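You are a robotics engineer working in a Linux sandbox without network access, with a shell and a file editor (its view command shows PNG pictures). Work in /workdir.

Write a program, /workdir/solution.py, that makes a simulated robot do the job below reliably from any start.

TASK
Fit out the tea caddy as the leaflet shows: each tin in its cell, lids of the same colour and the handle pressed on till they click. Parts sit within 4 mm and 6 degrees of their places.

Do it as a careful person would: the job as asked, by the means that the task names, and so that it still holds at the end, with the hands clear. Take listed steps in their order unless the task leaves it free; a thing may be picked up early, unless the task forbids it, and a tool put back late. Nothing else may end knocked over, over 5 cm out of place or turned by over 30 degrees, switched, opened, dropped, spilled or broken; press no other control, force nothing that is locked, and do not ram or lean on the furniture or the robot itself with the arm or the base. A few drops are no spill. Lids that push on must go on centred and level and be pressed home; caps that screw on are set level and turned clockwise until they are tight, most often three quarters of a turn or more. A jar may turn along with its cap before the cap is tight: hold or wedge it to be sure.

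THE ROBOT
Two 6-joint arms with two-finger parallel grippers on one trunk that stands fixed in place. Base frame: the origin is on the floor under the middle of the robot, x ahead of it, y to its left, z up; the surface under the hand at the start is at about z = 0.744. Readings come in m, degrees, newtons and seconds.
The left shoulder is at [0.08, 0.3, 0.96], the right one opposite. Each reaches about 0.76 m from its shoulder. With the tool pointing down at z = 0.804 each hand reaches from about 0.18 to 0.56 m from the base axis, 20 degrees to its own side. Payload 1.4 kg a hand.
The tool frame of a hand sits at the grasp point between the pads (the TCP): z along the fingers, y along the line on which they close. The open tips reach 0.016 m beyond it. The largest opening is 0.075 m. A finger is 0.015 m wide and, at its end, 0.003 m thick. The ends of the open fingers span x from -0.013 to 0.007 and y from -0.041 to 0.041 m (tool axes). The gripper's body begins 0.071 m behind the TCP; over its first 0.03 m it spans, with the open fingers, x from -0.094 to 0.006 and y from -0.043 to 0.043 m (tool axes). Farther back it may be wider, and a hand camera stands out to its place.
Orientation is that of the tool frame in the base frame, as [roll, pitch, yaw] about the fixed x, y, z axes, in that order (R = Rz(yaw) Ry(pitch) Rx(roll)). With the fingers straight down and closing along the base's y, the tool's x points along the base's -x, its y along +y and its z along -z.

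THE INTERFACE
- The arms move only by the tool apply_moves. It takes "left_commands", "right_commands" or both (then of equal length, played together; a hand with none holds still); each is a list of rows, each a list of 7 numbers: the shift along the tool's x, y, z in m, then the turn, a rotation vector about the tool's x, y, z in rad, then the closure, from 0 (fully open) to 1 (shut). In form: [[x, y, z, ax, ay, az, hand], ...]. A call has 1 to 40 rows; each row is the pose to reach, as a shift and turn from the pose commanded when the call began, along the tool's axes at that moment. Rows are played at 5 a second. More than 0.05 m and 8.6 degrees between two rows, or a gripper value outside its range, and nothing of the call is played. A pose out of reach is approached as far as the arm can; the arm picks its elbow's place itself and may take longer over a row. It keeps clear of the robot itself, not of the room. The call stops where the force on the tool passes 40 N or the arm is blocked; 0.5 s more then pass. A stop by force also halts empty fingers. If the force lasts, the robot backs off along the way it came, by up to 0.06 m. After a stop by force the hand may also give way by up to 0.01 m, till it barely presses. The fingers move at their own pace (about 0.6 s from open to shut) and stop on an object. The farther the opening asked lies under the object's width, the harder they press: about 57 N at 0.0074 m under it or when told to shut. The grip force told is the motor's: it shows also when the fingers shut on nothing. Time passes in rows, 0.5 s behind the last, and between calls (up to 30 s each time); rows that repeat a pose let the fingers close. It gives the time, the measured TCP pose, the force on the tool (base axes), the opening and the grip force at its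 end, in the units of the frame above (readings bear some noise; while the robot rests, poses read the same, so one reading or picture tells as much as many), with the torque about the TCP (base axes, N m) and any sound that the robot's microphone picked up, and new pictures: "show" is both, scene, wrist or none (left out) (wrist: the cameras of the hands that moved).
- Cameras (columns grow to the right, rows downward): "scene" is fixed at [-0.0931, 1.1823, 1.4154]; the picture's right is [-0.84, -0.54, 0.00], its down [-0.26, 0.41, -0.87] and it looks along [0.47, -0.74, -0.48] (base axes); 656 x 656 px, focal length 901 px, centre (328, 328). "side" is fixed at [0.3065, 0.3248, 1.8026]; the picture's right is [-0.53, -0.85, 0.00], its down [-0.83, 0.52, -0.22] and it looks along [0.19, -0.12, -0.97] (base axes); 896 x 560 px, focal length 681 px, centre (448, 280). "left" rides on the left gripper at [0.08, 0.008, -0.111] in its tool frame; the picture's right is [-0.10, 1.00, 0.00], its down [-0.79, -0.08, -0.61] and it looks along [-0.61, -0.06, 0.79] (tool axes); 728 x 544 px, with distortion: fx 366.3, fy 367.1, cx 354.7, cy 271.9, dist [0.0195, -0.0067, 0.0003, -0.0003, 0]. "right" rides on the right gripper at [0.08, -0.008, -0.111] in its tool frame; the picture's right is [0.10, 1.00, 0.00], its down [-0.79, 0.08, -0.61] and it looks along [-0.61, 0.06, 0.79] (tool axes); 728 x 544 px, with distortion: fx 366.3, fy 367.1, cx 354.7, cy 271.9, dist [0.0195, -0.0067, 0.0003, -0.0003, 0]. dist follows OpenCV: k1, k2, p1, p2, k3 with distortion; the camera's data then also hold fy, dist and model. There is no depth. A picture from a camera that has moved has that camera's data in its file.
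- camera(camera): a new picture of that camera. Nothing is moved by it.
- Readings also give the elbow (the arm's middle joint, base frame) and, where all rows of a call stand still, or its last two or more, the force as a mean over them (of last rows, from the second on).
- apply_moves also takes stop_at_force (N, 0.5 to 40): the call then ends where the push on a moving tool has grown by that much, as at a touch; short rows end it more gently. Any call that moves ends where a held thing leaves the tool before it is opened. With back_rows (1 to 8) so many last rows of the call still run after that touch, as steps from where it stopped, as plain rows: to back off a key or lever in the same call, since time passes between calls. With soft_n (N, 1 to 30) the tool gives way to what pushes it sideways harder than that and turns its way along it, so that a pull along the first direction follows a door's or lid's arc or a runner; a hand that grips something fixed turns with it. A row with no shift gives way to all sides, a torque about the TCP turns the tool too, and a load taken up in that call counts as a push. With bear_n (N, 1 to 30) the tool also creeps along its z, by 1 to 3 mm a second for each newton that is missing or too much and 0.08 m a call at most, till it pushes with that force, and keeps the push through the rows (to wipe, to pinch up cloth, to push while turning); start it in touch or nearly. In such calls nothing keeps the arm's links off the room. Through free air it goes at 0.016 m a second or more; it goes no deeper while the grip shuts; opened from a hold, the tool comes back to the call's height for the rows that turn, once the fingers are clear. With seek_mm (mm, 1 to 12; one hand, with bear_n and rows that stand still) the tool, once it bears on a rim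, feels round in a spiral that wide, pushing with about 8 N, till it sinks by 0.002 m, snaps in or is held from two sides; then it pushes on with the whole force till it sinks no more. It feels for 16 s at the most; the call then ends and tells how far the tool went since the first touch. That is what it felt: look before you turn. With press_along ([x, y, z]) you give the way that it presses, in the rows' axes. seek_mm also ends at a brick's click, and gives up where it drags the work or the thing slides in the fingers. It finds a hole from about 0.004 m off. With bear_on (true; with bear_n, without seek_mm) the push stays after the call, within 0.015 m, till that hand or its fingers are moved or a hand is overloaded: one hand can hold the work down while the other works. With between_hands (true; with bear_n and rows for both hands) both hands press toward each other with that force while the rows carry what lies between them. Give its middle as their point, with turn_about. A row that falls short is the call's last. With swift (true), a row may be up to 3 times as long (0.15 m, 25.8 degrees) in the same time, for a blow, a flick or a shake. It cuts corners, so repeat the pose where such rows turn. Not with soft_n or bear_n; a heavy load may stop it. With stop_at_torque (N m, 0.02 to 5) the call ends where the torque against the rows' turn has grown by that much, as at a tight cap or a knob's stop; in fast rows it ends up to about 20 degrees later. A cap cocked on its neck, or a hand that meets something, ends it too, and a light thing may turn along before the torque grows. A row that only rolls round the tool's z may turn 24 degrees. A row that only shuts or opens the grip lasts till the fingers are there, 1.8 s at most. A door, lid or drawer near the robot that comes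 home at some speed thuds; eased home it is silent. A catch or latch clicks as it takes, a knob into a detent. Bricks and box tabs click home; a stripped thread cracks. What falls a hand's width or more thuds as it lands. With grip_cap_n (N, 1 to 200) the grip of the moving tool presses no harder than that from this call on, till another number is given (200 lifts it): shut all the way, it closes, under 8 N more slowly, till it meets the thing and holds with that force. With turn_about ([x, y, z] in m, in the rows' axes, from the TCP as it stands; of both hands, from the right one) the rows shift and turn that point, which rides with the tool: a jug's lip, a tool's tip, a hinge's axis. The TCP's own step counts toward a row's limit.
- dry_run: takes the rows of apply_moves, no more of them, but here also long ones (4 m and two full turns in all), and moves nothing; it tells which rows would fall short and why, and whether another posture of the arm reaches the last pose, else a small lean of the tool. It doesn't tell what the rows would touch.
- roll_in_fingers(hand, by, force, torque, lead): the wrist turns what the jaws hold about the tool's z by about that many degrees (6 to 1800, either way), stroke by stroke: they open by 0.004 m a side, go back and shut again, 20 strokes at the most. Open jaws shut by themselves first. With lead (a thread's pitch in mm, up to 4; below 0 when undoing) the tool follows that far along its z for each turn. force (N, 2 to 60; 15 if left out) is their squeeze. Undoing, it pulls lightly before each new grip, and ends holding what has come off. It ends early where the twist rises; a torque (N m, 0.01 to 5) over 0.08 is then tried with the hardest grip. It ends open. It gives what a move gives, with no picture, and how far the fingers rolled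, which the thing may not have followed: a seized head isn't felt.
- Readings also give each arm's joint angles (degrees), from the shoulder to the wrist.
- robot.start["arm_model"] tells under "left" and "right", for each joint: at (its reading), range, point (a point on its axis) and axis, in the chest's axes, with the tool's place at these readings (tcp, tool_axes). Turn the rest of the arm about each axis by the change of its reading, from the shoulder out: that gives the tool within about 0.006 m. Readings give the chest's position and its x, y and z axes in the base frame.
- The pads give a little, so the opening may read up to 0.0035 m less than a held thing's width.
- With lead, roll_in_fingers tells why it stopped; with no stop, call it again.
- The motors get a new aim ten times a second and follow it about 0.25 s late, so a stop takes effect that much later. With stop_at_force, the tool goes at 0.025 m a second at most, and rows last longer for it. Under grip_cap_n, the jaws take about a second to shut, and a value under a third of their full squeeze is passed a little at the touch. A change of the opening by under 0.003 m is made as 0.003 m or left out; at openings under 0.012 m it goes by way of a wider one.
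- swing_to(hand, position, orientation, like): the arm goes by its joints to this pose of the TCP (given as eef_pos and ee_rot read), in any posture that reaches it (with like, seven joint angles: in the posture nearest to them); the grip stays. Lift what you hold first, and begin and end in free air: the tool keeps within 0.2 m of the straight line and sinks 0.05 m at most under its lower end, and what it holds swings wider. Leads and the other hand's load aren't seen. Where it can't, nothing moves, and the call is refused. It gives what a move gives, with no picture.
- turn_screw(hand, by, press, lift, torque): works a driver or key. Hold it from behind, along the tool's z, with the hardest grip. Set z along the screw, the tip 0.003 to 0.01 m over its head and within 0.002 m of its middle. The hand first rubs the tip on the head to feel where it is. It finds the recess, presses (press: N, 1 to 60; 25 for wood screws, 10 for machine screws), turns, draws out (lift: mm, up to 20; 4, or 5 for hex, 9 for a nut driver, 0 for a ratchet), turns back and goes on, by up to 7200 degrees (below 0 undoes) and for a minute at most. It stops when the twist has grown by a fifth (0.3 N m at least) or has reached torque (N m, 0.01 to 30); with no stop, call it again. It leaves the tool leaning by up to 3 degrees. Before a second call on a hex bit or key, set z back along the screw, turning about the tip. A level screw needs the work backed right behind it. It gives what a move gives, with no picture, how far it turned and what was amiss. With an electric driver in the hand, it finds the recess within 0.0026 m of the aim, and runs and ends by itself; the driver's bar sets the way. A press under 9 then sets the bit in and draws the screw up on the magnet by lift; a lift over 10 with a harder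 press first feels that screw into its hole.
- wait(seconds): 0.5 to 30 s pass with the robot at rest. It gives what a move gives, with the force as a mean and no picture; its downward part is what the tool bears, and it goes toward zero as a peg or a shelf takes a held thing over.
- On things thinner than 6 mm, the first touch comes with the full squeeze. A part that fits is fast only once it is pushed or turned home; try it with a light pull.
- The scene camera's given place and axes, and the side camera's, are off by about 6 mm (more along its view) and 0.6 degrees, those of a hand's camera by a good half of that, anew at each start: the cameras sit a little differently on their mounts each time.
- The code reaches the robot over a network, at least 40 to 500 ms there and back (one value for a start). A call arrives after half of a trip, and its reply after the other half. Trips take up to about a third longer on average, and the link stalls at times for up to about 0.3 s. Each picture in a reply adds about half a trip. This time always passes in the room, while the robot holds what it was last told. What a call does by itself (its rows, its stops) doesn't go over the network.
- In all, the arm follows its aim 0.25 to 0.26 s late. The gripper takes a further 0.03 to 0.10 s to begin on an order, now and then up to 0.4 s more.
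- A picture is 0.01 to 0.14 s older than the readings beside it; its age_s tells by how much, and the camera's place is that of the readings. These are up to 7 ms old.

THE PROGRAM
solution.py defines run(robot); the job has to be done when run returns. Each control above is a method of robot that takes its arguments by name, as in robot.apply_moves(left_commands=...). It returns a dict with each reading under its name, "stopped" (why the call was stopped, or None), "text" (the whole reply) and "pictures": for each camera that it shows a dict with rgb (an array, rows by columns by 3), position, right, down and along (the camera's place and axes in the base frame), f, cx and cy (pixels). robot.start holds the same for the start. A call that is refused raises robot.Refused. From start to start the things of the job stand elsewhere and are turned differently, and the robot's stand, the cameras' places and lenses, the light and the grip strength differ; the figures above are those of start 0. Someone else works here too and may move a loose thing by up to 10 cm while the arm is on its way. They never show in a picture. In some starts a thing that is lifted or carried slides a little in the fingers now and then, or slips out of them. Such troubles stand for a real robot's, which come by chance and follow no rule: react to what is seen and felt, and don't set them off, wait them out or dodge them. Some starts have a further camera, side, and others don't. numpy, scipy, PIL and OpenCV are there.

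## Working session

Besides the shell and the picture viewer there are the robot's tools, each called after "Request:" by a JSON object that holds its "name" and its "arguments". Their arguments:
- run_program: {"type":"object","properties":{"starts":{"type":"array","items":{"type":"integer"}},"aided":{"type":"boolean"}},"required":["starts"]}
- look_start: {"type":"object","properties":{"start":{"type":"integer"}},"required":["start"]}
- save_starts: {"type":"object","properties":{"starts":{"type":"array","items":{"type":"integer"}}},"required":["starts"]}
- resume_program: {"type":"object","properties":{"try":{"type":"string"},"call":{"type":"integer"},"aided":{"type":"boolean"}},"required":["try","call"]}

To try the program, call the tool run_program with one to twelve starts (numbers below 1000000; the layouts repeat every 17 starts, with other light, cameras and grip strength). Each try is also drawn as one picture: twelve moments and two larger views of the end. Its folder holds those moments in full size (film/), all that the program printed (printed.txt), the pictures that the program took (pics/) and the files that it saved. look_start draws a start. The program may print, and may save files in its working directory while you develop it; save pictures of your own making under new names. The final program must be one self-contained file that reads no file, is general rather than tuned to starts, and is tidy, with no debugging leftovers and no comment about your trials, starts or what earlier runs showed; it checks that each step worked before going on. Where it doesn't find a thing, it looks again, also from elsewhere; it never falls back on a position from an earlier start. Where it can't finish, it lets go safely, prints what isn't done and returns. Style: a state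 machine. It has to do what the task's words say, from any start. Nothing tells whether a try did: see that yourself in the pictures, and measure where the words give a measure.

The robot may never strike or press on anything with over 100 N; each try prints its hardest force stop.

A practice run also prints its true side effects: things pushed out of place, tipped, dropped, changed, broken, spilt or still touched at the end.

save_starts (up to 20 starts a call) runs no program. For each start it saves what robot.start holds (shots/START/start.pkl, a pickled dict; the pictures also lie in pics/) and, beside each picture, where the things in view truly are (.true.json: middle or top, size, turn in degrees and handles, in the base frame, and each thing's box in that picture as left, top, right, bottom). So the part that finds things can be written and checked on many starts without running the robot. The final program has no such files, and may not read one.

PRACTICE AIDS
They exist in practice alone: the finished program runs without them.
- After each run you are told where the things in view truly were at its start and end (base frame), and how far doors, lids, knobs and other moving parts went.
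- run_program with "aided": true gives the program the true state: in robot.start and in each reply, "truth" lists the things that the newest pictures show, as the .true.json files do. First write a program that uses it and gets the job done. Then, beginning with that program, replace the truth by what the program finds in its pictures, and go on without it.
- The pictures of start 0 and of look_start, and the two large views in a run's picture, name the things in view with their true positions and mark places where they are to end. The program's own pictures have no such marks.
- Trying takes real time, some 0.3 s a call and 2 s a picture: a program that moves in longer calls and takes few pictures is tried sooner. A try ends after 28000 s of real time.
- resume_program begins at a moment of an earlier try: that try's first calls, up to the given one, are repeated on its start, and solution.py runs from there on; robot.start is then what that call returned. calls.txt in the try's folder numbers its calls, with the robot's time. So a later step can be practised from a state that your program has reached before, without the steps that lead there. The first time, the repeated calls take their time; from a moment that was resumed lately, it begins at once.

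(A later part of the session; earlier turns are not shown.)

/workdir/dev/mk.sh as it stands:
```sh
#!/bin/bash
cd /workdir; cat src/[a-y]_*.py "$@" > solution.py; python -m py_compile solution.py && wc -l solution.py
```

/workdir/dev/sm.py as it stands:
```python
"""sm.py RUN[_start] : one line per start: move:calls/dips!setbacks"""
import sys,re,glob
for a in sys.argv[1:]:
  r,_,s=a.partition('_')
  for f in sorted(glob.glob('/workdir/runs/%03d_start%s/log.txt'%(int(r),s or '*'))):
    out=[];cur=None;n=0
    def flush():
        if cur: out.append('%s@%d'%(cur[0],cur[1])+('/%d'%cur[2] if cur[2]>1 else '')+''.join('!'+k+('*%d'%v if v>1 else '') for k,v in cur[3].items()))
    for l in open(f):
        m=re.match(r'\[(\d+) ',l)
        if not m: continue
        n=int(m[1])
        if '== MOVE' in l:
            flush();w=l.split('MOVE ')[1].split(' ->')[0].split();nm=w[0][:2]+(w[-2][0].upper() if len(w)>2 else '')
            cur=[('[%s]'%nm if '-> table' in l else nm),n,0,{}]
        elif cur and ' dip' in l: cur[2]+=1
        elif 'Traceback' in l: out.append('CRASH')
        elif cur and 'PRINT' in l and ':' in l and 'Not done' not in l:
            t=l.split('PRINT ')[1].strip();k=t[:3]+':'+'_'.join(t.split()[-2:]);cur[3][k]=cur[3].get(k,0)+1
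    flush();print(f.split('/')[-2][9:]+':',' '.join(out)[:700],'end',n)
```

```bash
cd /workdir && cat src/d_world.py src/c_picture.py
```

```text
# ---------------------------------------------------------------- what is where

def spread(x=0.0, y=0.0, z=0.0, roll=0.0, pitch=0.0, yaw=0.0):
    """The covariance for standard deviations in millimetres and degrees."""
    return np.diag(np.array([x, y, z, roll * DEG, pitch * DEG, yaw * DEG]) ** 2)


def level(pose, covariance):
    """A covariance that is given in level axes, in those of a body with this pose."""
    axes = adjoint(inv(pose) @ shift(*pose[:3, 3]))
    return axes @ covariance @ axes.T


JOINT_OFFSET, OFFSET_DOUBT = np.array([[0, 0.26, 0, 0, 0, 0], [0.5, 0.35, 0.3, 2.5, 2, 2]]) * DEG
JOINT_SAG, SAG_DOUBT = np.array([[0, 0.35, -0.1, 2.26, 0, 0], [0, 0.25, 0.2, 0.45, 0, 0]]) * DEG
BACKLASH, PLAY_DOUBT = np.array([[0.18, 0.05, 0.02, 0.05, 0.08, 0.07], [0.09, 0.05, 0.05, 0.09, 0.13, 0.07]]) * DEG
BASE_PITCH, BASE_DOUBT = -0.66 * DEG, spread(3, 3, 2.5, 0.25, 0.35)
BASE_PER_WRIST_OFFSET = 245.0
MODEL_ERROR = spread(0.12, 0.12, 0.12, 0.08, 0.08, 0.08)


@dataclass
class Body:
    parent: str
    pose: np.ndarray
    shape: Shape


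@dataclass
class Match:
    """A shape fitted to a picture: its pose before the camera and how firmly the picture tells that."""
    score: float = 0.0
    share: float = 0.0
    extent: float = 0.0
    surprise: float = 0.0
    pose: np.ndarray = None
    information: np.ndarray = None
    pull: np.ndarray = None


class World:
    """A Kalman filter over the arms' errors, the cameras' mounts and the poses of the things."""

    def __init__(self, stance):
        self.bodies, self.spans, self.values, self.covariance = {}, {}, {}, np.zeros((0, 0))
        self.stance = dict(stance)
        self.slack = {hand: np.zeros(6) for hand in HANDS}
        for hand in HANDS:
            for name, value, doubt in (("offset", JOINT_OFFSET, OFFSET_DOUBT), ("sag", JOINT_SAG, SAG_DOUBT),
                                       ("play", np.zeros(6), PLAY_DOUBT)):
                self.values[f"{hand} {name}"] = value.copy()
                self.forget(f"{hand} {name}", np.diag(doubt ** 2))
            self.put(hand + " base", None, shift(*SHOULDER[hand]) @ turn("y", BASE_PITCH), BASE_DOUBT)
            self.put(hand + " gripper", hand, np.eye(4), spread(), gripper_shape(stance[hand][1]))
            coupling = np.eye(len(self.covariance))
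            coupling[self.spans[hand + " base"].start, self.spans[hand + " offset"].start + 3] = BASE_PER_WRIST_OFFSET
            self.covariance = coupling @ self.covariance @ coupling.T

    def copy(self):
        return deepcopy(self, {id(body.shape): body.shape for body in self.bodies.values()})

    def forget(self, name, covariance):
        if name not in self.spans:
            self.spans[name] = slice(len(self.covariance), len(self.covariance) + 6)
            self.covariance = np.pad(self.covariance, (0, 6))
        span = self.spans[name]
        self.covariance[span] = self.covariance[:, span] = 0
        self.covariance[span, span] = covariance

    def loosen(self, name, covariance):
        self.covariance[self.spans[name], self.spans[name]] += covariance

    def put(self, name, parent, pose, covariance, shape=None):
        known = self.bodies.get(name)
        self.bodies[name] = Body(parent, pose, shape or (known and known.shape))
        self.forget(name, covariance)

    def attach(self, name, parent):
        """Lets a body ride with another one from now on."""
        pose, slopes = self.relation(parent, name)
        change = np.eye(len(self.covariance))
        change[self.spans[name]] = slopes
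        self.covariance = change @ self.covariance @ change.T
        self.bodies[name].parent, self.bodies[name].pose = parent, pose

    def riders(self, parent):
        return [name for name, body in self.bodies.items() if body.parent == parent and name in SHAPES]

    def take_stance(self, stance):
        """Follows the arms to their joint angles and openings; a joint's play is drawn anew as it turns."""
        for hand, (joints, opening) in stance.items():
            span = self.spans[hand + " play"]
            change = joints - self.stance[hand][0]
            kept = np.exp(-np.abs(change) / (2 * DEG))
            self.slack[hand] = np.clip(self.slack[hand] - change, -BACKLASH, BACKLASH)
            self.values[hand + " play"] *= kept
            self.covariance[span] *= kept[:, None]
            self.covariance[:, span] *= kept
            self.loosen(hand + " play", np.diag(PLAY_DOUBT ** 2 * (1 - kept ** 2)))
            if opening != self.stance[hand][1]:
                self.bodies[hand + " gripper"].shape = gripper_shape(opening)
        self.stance = dict(stance)

    @staticmethod
    def levers(hand, joints):
        *poses, tool = links(hand, joints)
        outward = poses[0][..., :2, 0]
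        weight = (tool @ shift(-44, 0, -100))[..., :2, 3]
        return np.stack([((weight - pose[..., :2, 3]) * outward).sum(-1) / 400 for pose in poses], -1)

    def joint_error(self, hand, joints):
        """What the true joint angles have beyond their readings."""
        offset, play, sag = (self.values[f"{hand} {name}"] for name in ("offset", "play", "sag"))
        return offset + play + self.slack[hand] + sag * self.levers(hand, joints)

    def base_error(self, hand):
        return self.bodies[hand + " base"].pose @ shift(*-SHOULDER[hand])

    def tool_at(self, hand, joints):
        """Where the tool truly is at these readings."""
        return self.base_error(hand) @ forward(hand, joints + self.joint_error(hand, joints))

    def joints_for(self, hand, tool):
        """The readings at which the tool truly has this pose."""
        true = inverse(hand, inv(self.base_error(hand)) @ tool)
        return true - self.joint_error(hand, true - self.joint_error(hand, true))

    def locate(self, name):
        """A body's pose, and its motion in its own axes for a change of each unknown."""
        slopes = np.zeros((6, len(self.covariance)))
        if name is None:
            return np.eye(4), slopes
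        if name in HANDS:
            joints = self.stance[name][0]
            true = joints + self.joint_error(name, joints)
            slopes[:, self.spans[name + " offset"]] = slopes[:, self.spans[name + " play"]] = arm = jacobian(name, true)
            slopes[:, self.spans[name + " sag"]] = arm * self.levers(name, joints)
            slopes[:, self.spans[name + " base"]] = adjoint(inv(forward(name, true)) @ shift(*SHOULDER[name]))
            return self.tool_at(name, joints), slopes
        body = self.bodies[name]
        parent, slopes = self.locate(body.parent)
        slopes = adjoint(inv(body.pose)) @ slopes
        slopes[:, self.spans[name]] += np.eye(6)
        return parent @ body.pose, slopes

    def pose(self, name):
        if name is None:
            return np.eye(4)
        if name in HANDS:
            return self.tool_at(name, self.stance[name][0])
        return self.pose(self.bodies[name].parent) @ self.bodies[name].pose

    def relation(self, frame, name):
        (origin, origin_slopes), (pose, slopes) = self.locate(frame), self.locate(name)
        relative = inv(origin) @ pose
        return relative, slopes - adjoint(inv(relative)) @ origin_slopes

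    def doubt(self, frame, name):
        slopes = self.relation(frame, name)[1]
        return slopes @ self.covariance @ slopes.T

    def clearance(self, points, names, limit):
        """The distance, up to a limit, from each point to the nearest of these bodies."""
        gaps, limit = np.zeros(points.shape[:-1]) + limit, np.reshape(limit, (-1, 1))
        for name in names:
            shape, pose = self.bodies[name].shape, self.pose(name)
            corners = carry(pose, box(*zip(shape.low, shape.high)))
            near = ((points > corners.min(0) - limit) & (points < corners.max(0) + limit)).all(-1)
            if near.any():
                gaps[near] = np.minimum(gaps[near], shape.distance(carry(inv(pose), points[near])))
        return gaps

    def in_sight(self, picture, points, ignoring=None):
        """Which points lie in the picture with no body or arm before them."""
        camera = self.pose(picture.camera)
        eye, seen = camera[:3, 3], picture.shows(carry(inv(camera), points))
        sight, distance = unit(points - eye), norm(points - eye, axis=1, keepdims=True)
        for hand in HANDS:
            if self.bodies[picture.camera].parent != hand:
                centres, radii = spheres(hand, self.stance[hand][0], ARM_SPHERES)
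                nearest = eye + np.clip(sight @ (centres - eye).T, 0, distance)[..., None] * sight[:, None]
                seen &= (norm(nearest - centres, axis=2) > radii).all(1)
        for name, body in self.bodies.items():
            if body.shape and name != ignoring and seen.any():
                pose = self.pose(name)
                middle = carry(pose, [body.shape.middle])[0] - eye
                near = seen & (middle @ middle - (sight @ middle) ** 2 < (body.shape.radius + 2) ** 2)
                if near.any():
                    local = carry(inv(pose), np.vstack([eye, points[near]]))
                    seen[near] = ~body.shape.hides(local[1:], local[0], 1.0 if "gripper" in name else 0.3)
        return seen

    def visible_edges(self, picture, name, motion):
        """The edges in sight if the body had moved so, and their share of those that face the camera."""
        shape, pose = self.bodies[name].shape, self.pose(name) @ to_pose(motion)
        eye = (inv(pose) @ self.pose(picture.camera))[:3, 3]
        edges = shape.edges(eye)
        edges = edges[~shape.hides(edges[:, :3], eye, -0.3)]
        seen = self.in_sight(picture, carry(pose, edges[:, :3]), name)
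        return edges[seen], seen.sum() / max(len(seen), 1)

    def match(self, picture, name, slack=0):
        """Fits a body to a picture within what is known of its pose, widened by the slack."""
        pose, covariance = self.relation(picture.camera, name)[0], self.doubt(picture.camera, name) + MODEL_ERROR + slack
        edges, share = self.visible_edges(picture, name, np.zeros(6))
        if len(edges) < 12:
            return Match(share=share)
        matches = [self.refine(picture, name, pose, covariance, motion)
                   for motion in likely_motions(picture, pose, covariance, edges)]
        return max(matches, key=lambda match: match.score - 0.002 * match.surprise)

    def refine(self, picture, name, pose, covariance, motion):
        edges, share = self.visible_edges(picture, name, motion)
        if len(edges) < 12:
            return Match(share=share)
        prior, nudges = inv(covariance), np.vstack([np.zeros(6), np.diag([1e-2] * 3 + [1e-4] * 3)])
        for reach in (5, 3, 2, 1.5):
            pixels, normals, scale = picture.trace(pose @ to_pose(motion), edges)
            distance, contrast = picture.nearest_edges(pixels, normals, reach)
            length = np.minimum(scale * EDGE_SPACING / 5, 1)
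            moved = picture.project(carry(pose @ to_pose(motion) @ to_pose(nudges), edges[:, :3]))
            slopes = ((moved[1:] - moved[0]) * normals).sum(-1).T / np.diag(nudges[1:])
            misfit = distance
            for _ in range(4):
                weights = length * np.clip((contrast - 5) / 25, 0, 1) / (1 + (2 * misfit / reach) ** 2) ** 2 / 0.6 ** 2
                information = slopes.T @ (slopes * weights[:, None])
                step = solve(information + prior, slopes.T @ (weights * distance) - prior @ motion)
                misfit = distance - slopes @ step
            motion = to_vector(to_pose(motion) @ to_pose(step))
        support = picture.support((pixels + distance[:, None] * normals)[None], normals[None], 0)[0]
        agreement = np.minimum(2.5 * support, 1) / (1 + misfit ** 4)
        score = (agreement * length).sum() / (length.sum() + 2)
        return Match(score, share, length.sum(), motion @ prior @ motion, pose @ to_pose(motion), information,
                     slopes.T @ (weights * misfit))

    def absorb(self, picture, name, match):
        total = np.zeros(len(self.covariance))
        for _ in range(3):
            pose, slopes = self.relation(picture.camera, name)
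            motion = to_vector(inv(pose) @ match.pose)
            shared = self.covariance @ slopes.T
            gain = shared @ inv(np.eye(6) + match.information @ (slopes @ shared + MODEL_ERROR))
            change = gain @ (match.information @ (motion + slopes @ total) + match.pull) - total
            total += change
            for key, value in self.values.items():
                value += change[self.spans[key]]
            for key, body in self.bodies.items():
                body.pose = body.pose @ to_pose(change[self.spans[key]])
            if norm(motion[:3]) < 2:
                break
        self.covariance -= gain @ match.information @ shared.T
        self.covariance = (self.covariance + self.covariance.T) / 2


def likely_motions(picture, pose, covariance, edges):
    """A coarse-to-fine search for the motions that bring a body's edges onto the picture's."""
    edges = edges[::1 + len(edges) // 130]
    root, prior = np.linalg.cholesky(covariance), inv(covariance)
    pixels = picture.project(carry(pose @ to_pose(np.vstack([np.zeros(6), root.T])), edges[:, :3]))
    blur = np.sqrt(np.median(((pixels[1:] - pixels[0]) ** 2).sum((0, 2))))
    best, width = np.zeros((1, 6)), 1.3
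    if blur < 1.5:
        return best
    top = int(np.clip(np.log2(blur / 1.5), 0, 3))
    for level in (top, *range(top, -1, -1)):
        motions = np.vstack([best, np.resize(best, (300, 6)) + width * RANDOM.normal(size=(300, 6)) @ root.T])
        pixels, normals, _ = picture.trace(pose @ to_pose(motions), edges)
        scores = picture.support(pixels, normals, level).mean(1) - 0.002 * (motions @ prior * motions).sum(1)
        kept = []
        while len(kept) < 8 and np.isfinite(scores.max()):
            kept.append(scores.argmax())
            scores[np.abs(pixels[:, ::8] - pixels[kept[-1], ::8]).mean((1, 2)) < 0.7 * 2 ** level] = -np.inf
        best, width = motions[kept], min(0.6, 1.5 * 2 ** level / blur)
    return np.vstack([best[:2], np.zeros(6)])


# ---------------------------------------------------------------- pictures

COLOURS = {"red": ((-20, 11), (0.3, 1)), "orange": ((13, 31), (0.45, 1)), "yellow": ((39, 65), (0.4, 1)),
           "green": ((100, 175), (0.25, 1)), "blue": ((212, 234), (0.45, 1)), "purple": ((242, 305), (0.24, 1)),
           "wood": ((26, 48), (0.3, 0.8)), "brown": ((0, 30), (0.2, 0.75))}


class Picture:
    """A camera's picture and its lens."""

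    def __init__(self, name, data):
        self.camera, self.hand = name + " camera", name if name in HANDS else None
        self.rgb = np.asarray(data["rgb"], np.uint8)
        self.size = np.array(self.rgb.shape[1::-1])
        self.focal = np.array([data["f"], data.get("fy", data["f"])])
        self.centre = np.array([data["cx"], data["cy"]]) - 0.5
        self.distortion = np.array(data.get("dist", np.zeros(5)), float)
        self.told_pose = shift(*np.array(data["position"]) * 1000)
        axes = np.array([data["right"], data["down"], data["along"]]).T
        self.told_pose[:3, :3] = Rotation.from_matrix(axes).as_matrix()

    def project(self, points):
        k1, k2, p1, p2, k3 = self.distortion
        depth = np.maximum(points[..., 2], 1)
        x, y = points[..., 0] / depth, points[..., 1] / depth
        r = np.minimum(x * x + y * y, 2.5)
        gain = 1 + r * (k1 + r * (k2 + r * k3)) + np.clip(2 * p1 * y + 2 * p2 * x, -0.1, 0.1)
        return np.stack([x * gain + p2 * r, y * gain + p1 * r], -1) * self.focal + self.centre

    def rays(self, pixels):
        matrix = np.array([[self.focal[0], 0, self.centre[0]], [0, self.focal[1], self.centre[1]], [0, 0, 1]])
        flat = cv2.undistortPoints(np.array(pixels, float).reshape(-1, 1, 2), matrix, self.distortion)[:, 0]
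        return np.c_[flat, np.ones(len(flat))]

    def shows(self, points):
        pixels = self.project(points)
        return (points[..., 2] > 20) & ((pixels > 4) & (pixels < self.size - 5)).all(-1)

    @staticmethod
    def read(image, pixels):
        return cv2.remap(image, pixels.astype(np.float32), None, cv2.INTER_LINEAR, borderMode=cv2.BORDER_REPLICATE)

    @cached_property
    def light(self):
        return cv2.GaussianBlur((self.rgb / np.float32(255)) ** 2, (0, 0), 0.7)

    @cached_property
    def slopes(self):
        """The colour gradient's tensor at four scales."""
        image, levels = cv2.GaussianBlur(self.rgb.astype(np.float32), (0, 0), 0.7), []
        for _ in range(4):
            across, down = (cv2.Sobel(image, cv2.CV_32F, *order, scale=1 / 8) for order in ((1, 0), (0, 1)))
            levels.append(np.dstack([np.einsum("ijk,ijk->ij", a, b)
                                     for a, b in ((across, across), (across, down), (down, down))]))
            image = cv2.pyrDown(image)
        return levels

    @cached_property
    def hsv(self):
        return cv2.cvtColor(np.sqrt(self.light), cv2.COLOR_RGB2HSV)

    @cached_property
    def table_saturation(self):
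        hue, saturation, _ = self.hsv[::8, ::8].reshape(-1, 3).T
        return np.median(np.r_[0, saturation[np.abs(hue - 215) < 20]])

    def has_colour(self, colour, pixels):
        """COLOURS gives the spans of hue and saturation."""
        column, row = np.clip(np.round(pixels), 0, self.size - 1).astype(int).T
        hue, saturation, value = self.hsv[row, column].T
        if colour == "dark":
            return (saturation < 0.35) & (value < 0.65 * np.percentile(self.hsv[::8, ::8, 2], 80))
        (first, last), (least, most) = COLOURS[colour]
        if colour == "blue":
            least = np.clip(self.table_saturation + 0.2, least, 0.7)
        return ((hue - first) % 360 <= last - first) & (saturation >= least) & (saturation <= most) & (value > 0.1)

    def trace(self, pose, edges):
        """Where edges fall in the picture, their normals there and the pixels to a millimetre."""
        points = carry(pose, edges[:, :3])
        pixels = self.project(points)
        along = self.project(points + 0.1 * rotate(pose, edges[:, 3:])) - pixels
        return pixels, unit(along)[..., ::-1] * (1, -1), norm(along, axis=-1) * 10

    def support(self, pixels, normals, level):
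        """From 0 to 1, how clearly the picture has an edge of that direction at each pixel."""
        xx, xy, yy = np.moveaxis(self.read(self.slopes[level], pixels / 2 ** level), -1, 0)
        u, v = normals[..., 0], normals[..., 1]
        over = np.abs(xx * u * u + 2 * xy * u * v + yy * v * v)
        contrast = np.maximum(np.sqrt(over) - 2 * np.sqrt(np.abs(xx + yy - over)), 0)
        return contrast / (contrast + 4)

    def nearest_edges(self, pixels, normals, reach):
        """The distance along each normal to the most likely edge, and that edge's contrast."""
        def profile(steps):
            spots = pixels[:, None] + steps[..., None] * normals[:, None]
            return sum(self.read(self.light, spots + k * normals[:, None, ::-1] * (1, -1)) for k in (-1.5, 0, 1.5)) / 3

        steps = np.arange(-reach - 2, reach + 2.1, 0.5)
        shade = 255 * np.sqrt(profile(steps[None]))
        contrast = norm(shade[:, 4:] - shade[:, :-4], axis=2)
        peaks = contrast[:, 1:-1] * (contrast[:, 1:-1] >= np.maximum(contrast[:, 2:], contrast[:, :-2]))
        best = (peaks * np.exp(-0.5 * (steps[3:-3] / (0.7 * reach)) ** 2)).argmax(1)
        distance = steps[3:-3][best]
        for _ in range(2):
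            light = profile(distance[:, None] + np.arange(-2, 3))
            slope = light[:, 2:] - light[:, :-2]
            before, at, after = (slope * slope[:, 1:2]).sum(2).T
            distance = distance + np.clip(0.5 * (before - after) / np.minimum(before - 2 * at + after, -1e-9), -0.6, 0.6)
        return distance, peaks[np.arange(len(best)), best]
```

```bash
cd /workdir && cat src/e_lookout.py src/g_planner.py
```

```text
# ---------------------------------------------------------------- finding things

MOUNT_DOUBT, FIXED_CAMERA_DOUBT = spread(2.5, 2.5, 3, 0.35, 0.35, 0.35), spread(6, 6, 10, 0.6, 0.6, 0.6)
TABLE_HEIGHT, TABLE_DOUBT = 742.0, spread(z=8)
SLOT_PLAY, SEATED = spread(0.7, 0.4, 0.1, 1.2, 0.05, 0.3), spread(0, 0, 0.3, 0.3, 0.3, 0.3)
NUDGE, SLIP = spread(4, 4, yaw=2.5), spread(4, 0.2, 4, 0.5, 6, 0.5)
ON_TABLE = ("caddy", "rack", *LIDS, *TINS)


def painted(picture, shape, poses, up=(0, 0, 1)):
    """For poses before the camera: which paint spots face it, have their colour, and have that colour around them."""
    tests = []
    for colour, spots in shape.paint.items():
        facing = shape.distance(spots + 4 * unit(inv(poses)[..., None, :3, 3] - spots)) > 1.9
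        around = spots + 25 * unit((spots - shape.spots.mean(0)) * (1 - np.abs(up)))
        tests.append([facing, *(picture.has_colour(colour, picture.project(carry(poses, points)))
                                for points in (spots, around))])
    return np.concatenate(tests, -1)


class Lookout:
    """Keeps the world in step with the pictures, and finds the things that are new or have moved."""

    def __init__(self, world):
        self.world = world
        self.sightings = dict.fromkeys(SHAPES, 0)
        self.label_votes = 0.0
        world.put("table", None, shift(z=TABLE_HEIGHT), TABLE_DOUBT)

    def study(self, picture, wanted=()):
        """Takes in a picture and returns the things seen in it, but for those in the hands."""
        world = self.world
        self.calibrate(picture)
        seen, doubted = self.confirm(picture, [name for name in SHAPES if name in world.bodies
                                               and world.bodies[name].parent not in HANDS])
        if len(doubted) > max(2, len(seen)) and picture.hand:
            world.loosen(picture.hand + " offset", np.diag((0.4 * OFFSET_DOUBT) ** 2))
        more, doubted = self.confirm(picture, doubted)
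        seen += more
        for name in SHAPES:
            if doubted.get(name, 1) < 0.45:
                self.sightings[name] = 0
            loose = name in ON_TABLE and (name not in world.bodies or world.bodies[name].parent == "table")
            if loose and name not in seen and (name in doubted or name in wanted or not self.sightings[name]):
                seen += [name] * self.search(picture, name, name in wanted)
        if "caddy" in seen:
            self.read_label(picture)
        return seen

    def calibrate(self, picture):
        world, hand = self.world, picture.hand
        if picture.camera not in world.bodies:
            if hand:
                mount = inv(forward(hand, world.stance[hand][0])) @ picture.told_pose
                world.put(picture.camera, hand, mount, MOUNT_DOUBT)
            else:
                world.put(picture.camera, None, picture.told_pose, FIXED_CAMERA_DOUBT)
        if hand:
            match = world.match(picture, hand + " gripper")
            if match.score > 0.65 and match.surprise < 30:
                world.absorb(picture, hand + " gripper", match)

    def paint(self, picture, name, match, trust):
        """The share of the paint in sight that has its colour; with little in sight, the trust counts."""
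        facing, coloured, _ = painted(picture, SHAPES[name], match.pose)
        spots = carry(self.world.pose(picture.camera) @ match.pose, SHAPES[name].spots)
        facing &= self.world.in_sight(picture, spots, name) & (SHAPES[name].distance(SHAPES[name].spots) < 1)
        return ((facing & coloured).sum() + 4 * trust) / (facing.sum() + 4)

    def confirm(self, picture, names):
        """The things seen where expected, and the scores of those that fit badly although in plain view."""
        seen, doubted = [], {}
        for name in names:
            body, match, slack = self.world.bodies[name], self.world.match(picture, name), 0
            mishap = SLIP if body.parent in HANDS else level(body.pose, NUDGE) * (body.parent == "table")
            if mishap.any() and (match.share > 0.4 or match.extent > 60) and (match.score < 0.55 or match.surprise > 25):
                wider = self.world.match(picture, name, mishap)
                if wider.score > 0.65 and wider.score - 0.005 * wider.surprise > match.score - 0.005 * match.surprise + 0.1:
                    match, slack = wider, mishap
            plausible = match.score and match.surprise < 30 and self.paint(picture, name, match, 1) > 0.35
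            enough = 0.45 if (body.parent in HANDS or lean(body.pose) > 1) and match.share > 0.6 else 0.58
            if plausible and match.score > enough and (match.share > 0.25 or match.extent > 35):
                self.world.loosen(name, slack)
                self.world.absorb(picture, name, match)
                self.sightings[name] += 1
                seen.append(name)
            elif match.share > 0.6:
                doubted[name] = match.score * plausible
        return seen, doubted

    def candidates(self, picture, name, rest):
        """Free places on the table at which the picture has the colours of the thing, if it rests so."""
        shape, camera = SHAPES[name], self.world.relation("table", picture.camera)[0]
        colour, spots = next(iter(shape.paint.items()))
        pixels = grid(*(range(0, size, 3) for size in picture.size))
        pixels = pixels[picture.has_colour(colour, pixels)]
        if len(pixels) < 8:
            return []
        rays = rotate(camera, picture.rays(RANDOM.permutation(pixels)[:400]))
        rays = rays[rays[:, 2] < -0.1]
        places = camera[:3, 3] + rays * (carry(rest, spots)[:, 2].mean() - camera[2, 3]) / rays[:, 2:]
        others = [other for other in self.world.riders("table") if other != name and self.sightings[other] > 1]
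        places = places[self.world.clearance(carry(self.world.pose("table"), places * (1, 1, 0) + (0, 0, 3)), others, 9) > 5]
        turning = 0 if shape.rings and not lean(rest) else 1 / shape.radius
        places[:, 2] = RANDOM.uniform(-np.pi, np.pi, len(places)) * shape.radius
        for width in shape.radius * np.array([0.3, 0.15, 0.08, 0.04, 0]):
            if not len(places):
                return []
            poses = shift(*places[:, :2].T) @ turn("z", places[:, 2] * turning) @ rest
            facing, coloured, around = painted(picture, shape, inv(camera) @ poses, rest[2, :3])
            scores, kept = (facing & coloured).sum(1) / (facing.sum(1) + 2) - 0.7 * around.mean(1), []
            while len(kept) < 4 and scores.max() > (0.15 if width else 0.4):
                kept.append(scores.argmax())
                scores[norm((places - places[kept[-1]]) * (1, 1, turning > 0), axis=1) < shape.radius] = 0
            places = np.repeat(places[kept], 50, 0)
            places += width * RANDOM.normal(size=places.shape) * (np.arange(len(places)) % 50 > 0)[:, None]
        return list(poses[kept])

    def try_pose(self, picture, name, pose):
        """How well a thing and what it bears fit the picture near a pose on the table, that pose made good, and the match."""
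        trial = self.world.copy()
        self.place(trial, name, pose, spread(5, 5, yaw=10 if lean(pose) > 0.1 else 4 * (not SHAPES[name].rings)))
        match = trial.match(picture, name)
        if not match.score or match.share < 0.55 and match.extent < 90 or self.paint(picture, name, match, 0) < 0.55:
            return 0, pose, match
        trial.absorb(picture, name, match)
        riders = [trial.match(picture, part) for part in trial.riders(name) if match.score > 0.6]
        score = np.mean([match.score, *(rider.score + 0.08 for rider in riders if rider.share > 0.4)])
        return min(score, match.score), trial.bodies[name].pose, match

    def search(self, picture, name, fallen):
        poses = self.candidates(picture, name, np.eye(4))
        if name == "caddy" and name in self.world.bodies:
            poses = [pose @ turn("z", np.pi * (pose[:3, 0] @ self.world.pose(name)[:3, 0] < 0)) for pose in poses]
        if fallen and name in TINS:
            poses += [pose @ inv(TOPPLED) @ turn("z", yaw * DEG) @ TOPPLED
                      for pose in self.candidates(picture, name, TOPPLED) for yaw in range(0, 360, 90)]
        for keep in (2, 1):
            fits = sorted((self.try_pose(picture, name, pose) for pose in poses), key=lambda fit: -fit[0])
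            poses = [pose for score, pose, _ in fits[:keep] if score > 0.4]
        if not poses or fits[0][0] < (0.52 if lean(poses[0]) > 0.1 else 0.66):
            return False
        self.place(self.world, name, poses[0], spread(60, 60, yaw=30 * (lean(poses[0]) > 0.1 or not SHAPES[name].rings)))
        self.world.absorb(picture, name, fits[0][2])
        self.sightings[name] = 1
        return True

    @staticmethod
    def place(world, name, pose, covariance):
        world.put(name, "table", pose, level(pose, covariance), SHAPES[name])
        for part, slot in RACKED.items():
            if name == "rack" and part not in world.bodies:
                world.put(part, name, shift(0, slot, RACK_FLOOR), SLOT_PLAY, SHAPES[part])

    def read_label(self, picture):
        """Votes on whether the leaf label is on the wall that is taken for the caddy's front."""
        for side in SIDES:
            spots = LABEL * (1, side, 1)
            if self.world.in_sight(picture, carry(self.world.pose("caddy"), spots)).all():
                pixels = picture.project(carry(self.world.relation(picture.camera, "caddy")[0], spots))
                if np.linalg.svd(pixels - pixels.mean(0))[1][1] > 10:
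                    self.label_votes += side * (0.6 - picture.has_colour("wood", pixels).mean())


class Ground:
    """A map that tells bare table from its edge and from things that aren't part of the job."""
    STEP, CORNER, SIZE = 10, np.array([0, -900]), (110, 180)

    def __init__(self):
        self.cells = self.CORNER + self.STEP * grid(*map(range, self.SIZE))
        self.views, self.votes = np.zeros((2, len(self.cells)))
        self.reaches, self.heights = np.zeros((2, *self.SIZE))

    def study(self, world, picture):
        points = carry(world.pose("table"), np.c_[self.cells, np.ones(len(self.cells))])
        gap = world.clearance(points, [name for name in ON_TABLE if name in world.bodies], 80)
        seen = world.in_sight(picture, points)
        known = seen & (gap > 15) & (gap < 60)
        if known.sum() > 100:
            pixels = picture.project(carry(inv(world.pose(picture.camera)), points))
            red, green, blue = np.log(picture.read(cv2.blur(picture.rgb, (3, 3)), pixels[None])[0] + 3.0).T
            blueness, redness, brightness = (v - np.median(v[known]) for v in (blue - green, red - green, green))
            bare = (blueness > -0.09) & (blueness < 0.2) & (np.abs(redness) < 0.15) & (brightness > -0.6)
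            self.views += seen | (gap < 10)
            self.votes += (seen & bare) | (gap < 10)

    def finish(self, world):
        """Draws the maps; beyond the things' own outline, nothing is taken for table."""
        bare = ((self.votes > 0.35 * self.views) & (self.votes > 1)).reshape(self.SIZE)
        bare = cv2.medianBlur(bare.astype(np.uint8), 3)
        taken = (np.maximum.accumulate(bare) > bare) & (self.views > 1).reshape(self.SIZE)
        taken = cv2.morphologyEx(taken.astype(np.uint8), cv2.MORPH_OPEN, np.ones((3, 3)))
        self.heights = taken * np.minimum(40 + 1.6 * self.STEP * cv2.distanceTransform(taken, cv2.DIST_L2, 3), 260)
        corners = [carry(world.pose(name), SHAPES[name].solids[0]) for name in ON_TABLE if name in world.bodies]
        planes = ConvexHull(np.vstack([*corners, *SHOULDER.values()])[:, :2]).equations
        bare &= (self.cells @ planes[:, :2].T + planes[:, 2] < 20).all(1).reshape(self.SIZE)
        self.reaches = self.STEP * cv2.distanceTransform(bare, cv2.DIST_L2, 3)

    def at(self, image, points):
        cell = np.clip(np.round((points[..., :2] - self.CORNER) / self.STEP), 0, np.subtract(self.SIZE, 1))
        return image[tuple(np.moveaxis(cell.astype(int), -1, 0))]

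    def room(self, points):
        """How far the bare table reaches around each point."""
        return self.at(self.reaches, points)

    def clutter(self, points):
        """The likely height of whatever else stands at each point."""
        return self.at(self.heights, points)


# ---------------------------------------------------------------- postures and paths

DOWN = np.diag([-1.0, 1, -1, 1])
PAD_POINT = np.array([2.0, 0, 9])
FINGER_END = np.array([(7, 0, 15.9), (-3.9, 0, 15.9), (-16.7, 0, 2.1)])
TRUNK = Shape([box((-100, 125), 420, (830, 895))])


def slanted(tilt):
    """The tool pointing down, with its fingers swung by the tilt towards x."""
    return turn("y", -np.asarray(tilt, float)) @ DOWN


def stand_by(hand, bearing, out, height, yaw=0, tilt=0, roll=0):
    """A posture high over the table, given about the shoulder in degrees and millimetres."""
    place = shift(*SHOULDER[hand]) @ turn("z", bearing * DEG) @ shift(out, 0, height)
    return inverse(hand, place @ turn("z", yaw * DEG) @ slanted(tilt * DEG) @ turn("x", roll * DEG))


REST = {"left": stand_by("left", 25, 200, 30), "right": stand_by("right", -20, 200, 30)}


def finger_probes(opening):
    """Points on the fingers, and the margins that they are to keep."""
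    depths = np.array([15.9, 12, 8, 3, -3, -11, -20, -30, -42, -54, -68])
    back = np.interp(-depths, (-15.9, -2.1, 35, 53), (-3.9, -16.7, -50, -96))
    thick = np.interp(-depths, (-15.9, 0, 11, 54), (2.9, 5.6, 7.6, 25))
    points = np.vstack([np.c_[7 + share * (back - 7), side * (opening / 2 + layer * thick), depths]
                        for share, layer in ((0, 0), (0, 1), (0.5, 1), (1, 1), (1, 0)) for side in SIDES])
    points = np.vstack([points, grid((7, -45, -96), (-43, -20, 0, 20, 43), (-66, -84))])
    return points, 0.05 * (15.9 - points[:, 2])


def hand_clearance(world, hand, joints, opening, ignoring=(), load=None):
    """For each posture, the least room around the arm and what it holds, and the lowest points that were tried."""
    tool = world.tool_at(hand, joints)
    points, margins = finger_probes(opening)
    if load:
        outline = carry(world.bodies[load].pose, SHAPES[load].fixed_edges[::3, :3])
        points, margins = np.vstack([points, outline]), np.r_[margins, np.zeros(len(outline))]
    centres, radii = spheres(hand, joints + world.joint_error(hand, joints), ARM_SPHERES[2:])
    points = np.concatenate([carry(tool, points), carry(world.base_error(hand), centres)], -2)
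    margins = np.r_[margins, radii]
    names = [name for name in SHAPES if name in world.bodies and name not in (*ignoring, load)]
    gaps = np.minimum(world.clearance(points, names, margins + 24), points[..., 2] - world.pose("table")[2, 3])
    return (np.minimum(gaps, TRUNK.distance(points)) - margins).min(-1), points - np.outer(margins, (0, 0, 1))


def posture_cost(joints):
    """Grows as a joint nears its limit or the elbow straightens."""
    room = np.minimum(leeway(joints), (joints[..., 2] - LOWEST[2]) / 2.5) / DEG
    return np.where(room > 0.5, 6 * np.exp(-np.abs(room) / 3), np.inf)


class Planner:
    """Finds postures and paths that keep clear of everything known."""

    def __init__(self, world, ground):
        self.world, self.ground = world, ground

    def load(self, hand):
        return next(iter(self.world.riders(hand)), None)

    def crowding(self, hand, joints, opening, ignoring=(), load=None):
        """A cost for each posture that grows as the hand nears something."""
        gap, points = hand_clearance(self.world, hand, joints, opening, ignoring, load)
        clutter = (self.ground.clutter(points) + self.world.pose("table")[2, 3] - points[..., 2]).max(-1)
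        return np.where(gap > 0.3, 6 * np.exp(-np.abs(gap) / 2.5), np.inf) + np.maximum(clutter, 0) / 5

    def descent(self, hand, tools, lift):
        """Postures on the way down to these poses of the tool, the last first."""
        low, middle, high = (self.world.joints_for(hand, shift(z=height) @ tools) for height in (0, lift / 2, lift))
        return low, high, middle, high - 3 * DEG * LIFT, high - 6 * DEG * LIFT

    def pose_costs(self, hand, tools, opening, lift, ignoring=()):
        """The cost of coming down to each of these poses of the tool."""
        postures = self.descent(hand, tools, lift)
        costs = np.maximum(posture_cost(postures[0]), posture_cost(postures[1]))
        for joints in postures:
            alive = np.isfinite(costs)
            if alive.any():
                cost = posture_cost(joints[alive]) + self.crowding(hand, joints[alive], opening, ignoring)
                costs[alive] = np.maximum(costs[alive], cost)
        return costs

    def arm_gap(self, hand, joints, other_joints):
        (own, own_radii), (other, other_radii) = (spheres(name, angles, ARM_SPHERES + HAND_SPHERES)
                                                  for name, angles in ((hand, joints), (OTHER[hand], other_joints)))
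        return (norm(own[..., None, :] - other, axis=-1) - own_radii[:, None] - other_radii).min((-1, -2))

    def levelled(self, hand, path):
        """The path with the wrist turned so that a load leans no more than at its ends."""
        tools = forward(hand, path)
        up = unit(np.linspace(tools[0, 2, :3], tools[-1, 2, :3], len(path)))
        twist = np.cross(up, tools[:, 2, :3])
        pivot = shift(*inv(FLANGE)[:3, 3])
        turned = inverse(hand, tools @ pivot @ to_pose(np.c_[0 * twist, twist]) @ inv(pivot))
        return np.clip(turned, np.minimum(LOWEST, path), np.maximum(HIGHEST, path))

    def route(self, hand, goal, opening):
        """A low path to a posture that has room all the way."""
        start, load = self.world.stance[hand][0], self.load(hand)
        best, best_cost = None, np.inf
        for height, drawn_in in product((0, 30, 60, 100, 150, 220), (False, True)):
            first, last = raised(start, max(0, height - self.lead(hand, start, goal))), \
                raised(goal, max(0, height - self.lead(hand, goal, start)))
            detour = [np.r_[end[0], REST[hand][1:4], end[4:]] for end in (first, last)] if drawn_in else []
            across = between(first, *detour, last)
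            path = np.vstack([between(start, first)[:-1], self.levelled(hand, across) if load else across,
                              between(last, goal)[1:]])
            gap, points = hand_clearance(self.world, hand, path, opening, load=load)
            clutter = (self.ground.clutter(points) + self.world.pose("table")[2, 3] - points[..., 2]).max(-1)
            gap = np.minimum(gap, self.arm_gap(hand, path, self.world.stance[OTHER[hand]][0]))
            away = [norm(points[..., :2] - points[end, :, :2], axis=-1).max(1) for end in (0, -1)]
            wanted = np.minimum(16, np.minimum(gap[0] + 0.2 * away[0], gap[-1] + 0.2 * away[1]) - 2)
            cost = (height / 50 + 3 * drawn_in + 2 * max(0, (wanted - gap).max())
                    + max(0, clutter.max() - max(clutter[0], clutter[-1], -15)) / 4)
            if cost < best_cost and gap.min() > min(3, gap[0] - 2, gap[-1] - 2):
                best, best_cost = path, cost
            if best_cost < height / 50 + 0.5:
                break
        if best is None:
            raise Setback("no free path")
        return best

    @staticmethod
    def lead(hand, joints, other):
        """How much higher the tool is in the one posture than in the other."""
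        return max(0, forward(hand, joints)[2, 3] - forward(hand, other)[2, 3])

    def viewpoint(self, hand, picture, points, axis, others):
        """A posture from which the camera sees the points about along the axis, clear of the other arm's postures."""
        world, count, middle = self.world, 3000, points.mean(0)
        bearing = np.arctan2(*(middle - SHOULDER[hand])[1::-1]) + RANDOM.uniform(-1.5, 1.5, count)
        distance = RANDOM.uniform(220, 420, count)
        aim = to_pose(np.c_[np.zeros((count, 3)), RANDOM.uniform((-0.55, 0.15, -1), (0.55, 0.6, 1), (count, 3))])
        tools = (shift(*middle) @ turn("z", bearing) @ slanted(RANDOM.uniform(0.2, 1.15, count)) @ shift(z=-distance)
                 @ aim @ shift(*-world.bodies[picture.camera].pose[:3, 3]))
        joints = world.joints_for(hand, tools)
        good = leeway(joints) > 5 * DEG
        for other in others:
            good[good] = self.arm_gap(hand, joints[good], other) > 35
        views = middle - carry(tools[good], [world.bodies[picture.camera].pose[:3, 3]])[:, 0]
        merits = np.minimum(np.abs(unit(views) @ axis), 0.75) - distance[good] / 1000
        order = np.argsort(-merits)[:300]
        order = order[self.crowding(hand, joints[good][order], 10) < 0.004][:50]
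        trial, best, best_score = world.copy(), None, -np.inf
        for posture, merit in zip(joints[good][order], merits[order]):
            trial.stance.update({hand: (posture, 0), OTHER[hand]: (others[0], 0)})
            score = merit + 1.5 * trial.in_sight(picture, points).mean()
            if score > best_score:
                best, best_score = posture, score
        return best
```

```bash
cd /workdir && dev/mk.sh dev/tail.py && cat dev/lg.sh dev/ed.py dev/dips.py && python dev/sm.py 19 2>&1 | cut -c1-900
```

```text
2216 solution.py
#!/bin/bash
# lg.sh run from to : compact log between call numbers
awk -v a=$2 -v b=$3 '{n=substr($1,2)+0; if (n>=a && n<=b) print}' /workdir/runs/$1/log.txt | sed -E 's/^\[([0-9]+) [0-9]+\]/\1/; s/ +/ /g; s/\[ /[/g; s/ \]/]/g; s/-0\.([] ])/0\1/g; s/\.([] ])/\1/g; s/([[ -])0\./\1./g' | cut -c1-${4:-170}
def sub(path, a, b):
    path=path if path.startswith('/') else '/workdir/'+path
    s=open(path).read(); assert s.count(a)==1,(path,a,s.count(a)); open(path,'w').write(s.replace(a,b))
def between(path, a, b, new):
    """replace from the start of a up to the start of b"""
    path=path if path.startswith('/') else '/workdir/'+path
    s=open(path).read(); assert s.count(a)==1,(path,a,s.count(a)); i=s.index(a); j=s.index(b,i+1) if b else len(s); open(path,'w').write(s[:i]+new+s[j:])
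A,B,C,D,E,F,G,H,J=['src/%s.py'%n for n in 'a_geometry b_shapes c_picture d_world e_lookout f_arms g_planner h_strategy j_job'.split()]
"""dips.py run [kind]: every dip, the estimate before and after, and the truth"""
import sys; sys.path.insert(0,'/workdir/dev')
from rv import *
import re,glob
np.set_printoptions(precision=1,suppress=True,linewidth=200)
def truth(e,name,mid):
    T=e['r'].get('truth') or [];c=[t for t in T if t['name']=='tea caddy']
    T=[t for t in T if name.split()[-1] in t['name'] and norm(np.array(t['centre'])*1e3-mid)<20]
    return (c[0],T[0]) if c and T else (None,None)
def dips(run):
    Lg=log(run);txt=open('/workdir/runs/%s/log.txt'%run).read().split('\n');out=[]
    for i,l in enumerate(txt):
        m=re.match(r'\[(\d+) \d+\]   dip (.*)',l)
        if m and 'look' in txt[i+1]:
            n=int(m.group(1));e=Lg[n+1];name=next(k for k,p in e['parents'].items() if p in HANDS and k in SHAPES)
            g=re.findall(r'\[([^\]]*)\]',txt[i+1])
            if len(g)<3: continue
            est=np.array(g[1].split(),float)
            c,t=truth(e,name,carry(e['poses'][name],[SHAPES[name].middle])[0])
            out.append((n,name,e['parents'][name],est,c,t,Lg))
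    return out
if __name__=='__main__':
    for a in sys.argv[2:]:
        for n,name,hand,est,c,t,Lg in dips(full(a)):
            if sys.argv[1] not in name: continue
            e=Lg[n];s=''
            if c:
                d=(np.array(t['centre'])-c['centre'])*1e3;yaw=c['yaw']*DEG
                s='true %s yaw %.1f tilt %.1f'%(rotate(turn('z',-yaw),d)+(0,0,22-6-19),(t['yaw']-c['yaw']+45)%90-45,t['tilt'])
            lag=(e['cmd'][hand]-read_joints(e['r'],hand))/DEG
            dq=(read_joints(e['r'],hand)-read_joints(Lg[n-1]['r'],hand))/DEG
            print(n,name[:5],est,s,'lag2 %.1f'%lag[1],'dq',dq[1:4],'Fz %.0f'%e['r'][hand+'_contact_force'][2])
10: [grL]@8 [puT]@25 [ca]@42 loD@61/2 fiD@122 seD@170/18!LOW:is_stuck*2!ENT:go_in seD@480/2 CRASH grT@537!SEA:be_seen*16 end 1001
13: [ca]@8 [yeL]@27 [ra]@44 loD@60 fiD@99 fiD@102 seD@156 yeT@190 reT@222 grT@249 puT@278 orT@304 blT@331 yeL@357 reL@379 grL@409 puL@429 blL@454 [orL]@478 [ha]@490 [orL]@512 [ra]@531 orL@542 orL@544/2 ha@577 [ra]@621 end 641
14: [blL]@8 [blT]@23 [puT]@39 [reT]@57 [reL]@75 [reL]@93 [grT]@108 [ca]@125 loD@155 fiD@196/2 seD@253/2!LOW:is_stuck yeT@315 reT@341 grT@367 puT@393 CRASH orT@421!CAR:measured_one!SEA:be_seen*17 end 1001
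15: loD@8 fiD@52 seD@98 grT@130 grT@134 reT@162 yeT@188 blT@213 orT@236 puT@262 grL@291 blL@318!REA:free_path blL@319!REA:free_path blL@320!REA:free_path blL@321 reL@368!GRI:red_lid reL@385/16!ENT:go_in CRASH orL@798/5 end 1001
2: [orT]@8 [ca]@25 [yeL]@46 [blL]@62 [orL]@77 [ra]@93 loD@115 fiD@158/2 seD@210 yeT@247 reT@274 grT@300 puT@327 orT@351 blT@378 yeL@401 puL@424 reL@449 orL@470 grL@493 blL@515 ha@536 [ra]@567 end 592
23: [ra]@8 [ca]@21 loD@36 fiD@81 seD@110 yeT@157 reT@184 grT@209 puT@234 orT@263 blT@289 yeL@315 reL@337 grL@368 puL@391 orL@417 [ha]@437 blL@460 ha@485!REA:it_was ha@491 end 538
29: loD@8 fiD@58 seD@93 yeT@136 reT@163 grT@188 puT@211 orT@237 blT@267!LIF:measured_one blT@277 yeL@303 reL@325 grL@344 puL@368 orL@392 blL@414 ha@446 end 483
30: [ca]@8 [yeL]@24 [ra]@41 loD@58 fiD@105/2!LOW:is_stuck seD@180 grT@220 reT@249 yeT@274 blT@302 orT@331 puT@358!LIF:measured_one puT@370 grL@398 reL@423 yeL@452 blL@473 puL@494 [orL]@516 [orL]@519 [orL]@536 [orL]@538 [orL]@558 [ha]@560 [orL]@578 [orL]@580 orL@596 [orL]@598 orL@600 [orL]@602 orL@604 [orL]@606 orL@608 [orL]@610 orL@612 [orL]@614 orL@616 [orL]@618 orL@620 [orL]@622 orL@624 [orL]@626 orL@628 [orL]@630 orL@632 [orL]@634 orL@636 [orL]@638 orL@640 [orL]@642 orL@644 [orL]@646 orL@648 [orL]@650 [orL]@652 [orL]@668 orL@684 ha@706 [ra]@736 end 756
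33: loD@8 fiD@52 seD@84 yeT@113 yeT@119 reT@152 grT@178!LIF:measured_one grT@189 puT@219 puT@222 puT@224 orT@251 blT@280 blT@283 puL@311 orL@345 blL@367 yeL@392 reL@415 grL@446 ha@471/8 end 554
5: [puL]@8 [ca]@26 [grL]@47 [yeL]@63 [blL]@80 [ra]@94 [ra]@119 [ra]@137 loD@148 fiD@182 seD@210 grT@241 yeT@264 [reT]@289 reT@309 blT@333 orT@358 puT@382 grL@404 reL@429 yeL@457 blL@478 orL@501 puL@523 ha@543 [ra]@576 end 601
6: [grL]@8 [ca]@11 [yeL]@32 [ra]@46 loD@60 fiD@97 seD@127 grT@174 reT@200 yeT@223 blT@248 orT@282 puT@310 grL@338 reL@363 yeL@387 orL@419 puL@449 [blL]@470 [blL]@482 [blL]@499 blL@512 ha@536 [ra]@571 end 590
7: [orL]@8 [puL]@23 [ca]@38 [ra]@57 [ca]@71 [ra]@84 loD@96 fiD@128 seD@189 yeT@232 reT@260 grT@286 puT@308 orT@334 blT@357 yeL@384 reL@405 grL@432 puL@455 orL@475 blL@497 ha@522 [ra]@564 end 583
```

```bash
cd /workdir && dev/lg.sh 019_start15 310 470 150
```

```text
310 look l ca grL grT 10 [.2 -1.2 13.5] lean [-.3 .1]
310 settle 0 .70 [-1 .2 -3.9 -.1 .1 0]
311 dip [-1.6 2.4 1.1] lean [.4 -1.3]
312 look l ca grL grT 10 [.6 .4 1.7] lean [.2 -1.3]
312 LOWER
312 PRESS
313 push [0 0 -6] felt [.9, -.6, 7.1] [.9 .9 -.4] lean [.1 -1.6]
314 REPLY None ['heard: snap']
314 push [0 0 -13] felt [-9.0, -1.4, 12.0] [1.2 .2 -2.6] lean [.1 -1.5]
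314 RELEASE
315 push [0 0 0] felt [-9.5, -1.2, -1.0] [1.7 -1.4 .2] lean [0 -1.2]
316 fingers 56 55.50 .10
317 go [-2.5 -.2 -2 0 .2 0] [0 0 0] lean [0 0]
317 CHECK
318 look lr ca ra grL grT 13 [.1 0 -.1] lean [.2 -.1]
318 == MOVE blue lid left -> blue tin cost 7.4 tilt 39 from [654 144] to [531 418]
318 REACH
318 PRINT REACH: no free path
318 RECOVER
319 fingers 56 55.50 .00
319 == MOVE blue lid left -> blue tin cost 8.4 tilt 39 from [654 144] to [531 418]
319 REACH
319 PRINT REACH: no free path
319 RECOVER
320 fingers 56 55.50 .10
320 == MOVE blue lid left -> blue tin cost 9.4 tilt 39 from [654 144] to [531 418]
320 REACH
320 PRINT REACH: no free path
320 RECOVER
321 fingers 56 55.50 .00
321 == MOVE blue lid left -> blue tin cost 9.9 tilt 49 from [654 144] to [531 418]
321 REACH
323 look l ra blL 2 
323 GRIP
332 settle 9 2 [.3 .6 -9.2 3.5 .1 0]
333 go [-3.3 -4.5 -22.6 2.5 .2 -.6] 
339 settle 6 1.50 [1.4 .8 2.3 -.2 -.2 -.3]
340 fingers .00 50.80 58.20
340 LIFT
341 go [5.9 .6 12.6 0 -.8 .1] 
341 CARRY
343 look l ca ra blL blT 7 [3.2 -2.4 30] lean [-.1 -.2]
343 ENTER
352 settle 9 3 [7.6 1.3 7.2 0 -.6 .1]
356 settle 4 .70 [-1.1 .1 -2.9 0 .2 -.1]
357 look l ca ra blL blT 7 [.4 0 12.4] lean [-.1 -.1]
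357 settle 0 .70 [-.3 .4 -2.8 0 .1 -.1]
358 dip [-.5 -1.1 7.7] lean [.3 .3]
359 look l ca blL blT 6 [-.1 -.6 8] lean [0 .4]
360 push [0 0 -3] felt [.1, -1.4, 3.2] [-2.8 -1.5 2.3] lean [.9 .7]
361 look l ca blL blT 6 [-.2 -.3 2.9] lean [.3 .6]
361 LOWER
361 PRESS
362 push [0 0 -6] felt [1.6, 1.4, 7.3] [-1.3 .2 1.1] lean [.7 .6]
363 push [0 0 -13] felt [1.4, .4, 13.5] [-2.8 -.9 -2.2] lean [1.2 .9]
364 REPLY None ['heard: snap']
364 push [0 0 -19] felt [-1.7, -.9, 19.6] [-4 -2.3 -5] lean [1.5 1.3]
364 RELEASE
365 push [0 0 0] felt [-1.2, -.4, .5] [-.6 .1 -.3] lean [.6 .6]
366 fingers 56 55.60 .10
367 go [-1.7 -.3 -3.1 0 .3 0] [0 0 0] lean [0 0]
367 CHECK
368 look lr ca ra blT 8 [0 0 0] lean [0 0]
368 == MOVE red lid left -> red tin cost 2.7 tilt 9 from [203 500] to [486 346]
368 REACH
370 look l reL 1 
370 GRIP
372 settle 2 2 [.3 .8 -1.5 -.1 .1 0]
373 go [1.6 .1 -10.5 -.1 -.3 .2] 
382 settle 9 1.50 [-6.3 .4 -15.5 -.1 2 .1]
383 fingers .00 .00 44.00
383 PRINT GRIP: the fingers missed the red lid
383 RECOVER
384 fingers 56 56.30 .20
385 go [-15.2 -.7 -28.9 0 3.8 -.1] 
385 == MOVE red lid left -> red tin cost 2.7 tilt 9 from [203 500] to [486 346]
385 REACH
387 look l 0 
389 look rls ca reL reT 11 
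390 GRIP
399 settle 9 2 [-10.3 4.3 -11.4 -1 1.7 1.4]
400 go [8.8 1.1 -6.9 -.1 0 .2] 
409 settle 9 1.50 [-3.4 1.6 -4.2 -.3 .6 .5]
410 fingers .00 49.90 58.00
410 LIFT
411 go [-26.3 -1.2 -34.2 -.1 4.3 -.1] 
411 CARRY
413 look l ca reL reT 9 [6.2 .1 14] lean [-3.6 -3.3]
413 ENTER
422 settle 9 3 [.2 -8.2 -.7 -5.4 -.2 1.8]
431 settle 9 .70 [-.2 -7.3 -3.4 -1.7 .2 .3]
432 look l ca reL reT 8 [8.4 7.9 12.6] lean [-2.8 -2.6]
441 settle 9 .70 [-1.9 -4 -4.8 -1.6 .4 .5]
442 look l ca reL reT 7 [5.7 3 14.1] lean [-3.1 -1.9]
448 settle 6 .70 [-2.4 -.4 -5.5 0 .5 .1]
449 look l ca reL reT 8 [3.1 -.4 15.2] lean [-1 .4]
454 settle 5 .70 [-.8 .2 -4.2 0 .3 0]
455 look l ca reL reT 8 [1.6 .4 14] lean [-.8 .2]
456 dip [2 4 7.8] lean [-.8 -1.1]
457 look l ca reL reT 8 [2.2 3.8 8.7] lean [-1 -1.2]
458 push [0 0 -3] felt [2.5, .0, 8.6] [3.4 3.8 7.6] lean [-1.9 -1.8]
459 look l ca reL reT 8 [2.7 3.4 9.3] lean [-.5 -2.1]
460 go [-6.2 -.7 -28.7 -.7 2.1 .2] [7.6 -2.2 42.6] lean [-4.2 0]
464 settle 4 .70 [-2 .2 -4.5 0 .4 -.1]
465 look l ca reL reT 7 [1.7 -.9 14.1] lean [-.6 .4]
465 settle 0 .70 [-1.7 -.8 -4.5 -.1 .4 -.2]
466 dip [2.8 2.9 7.9] lean [-1 -1.1]
467 look l ca reL reT 7 [3.2 2.9 8.9] lean [-.7 -1.3]
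468 push [0 0 -3] felt [4.8, .9, 7.6] [4.8 2.5 7.2] lean [-1.6 -1.5]
469 look l ca reL reT 8 [5.9 2.3 9.4] lean [-.1 -1.6]
470 go [-6.6 -.6 -29.6 -.6 2.2 .2] [11 -3.6 43.5] lean [-3.7 .7]
```

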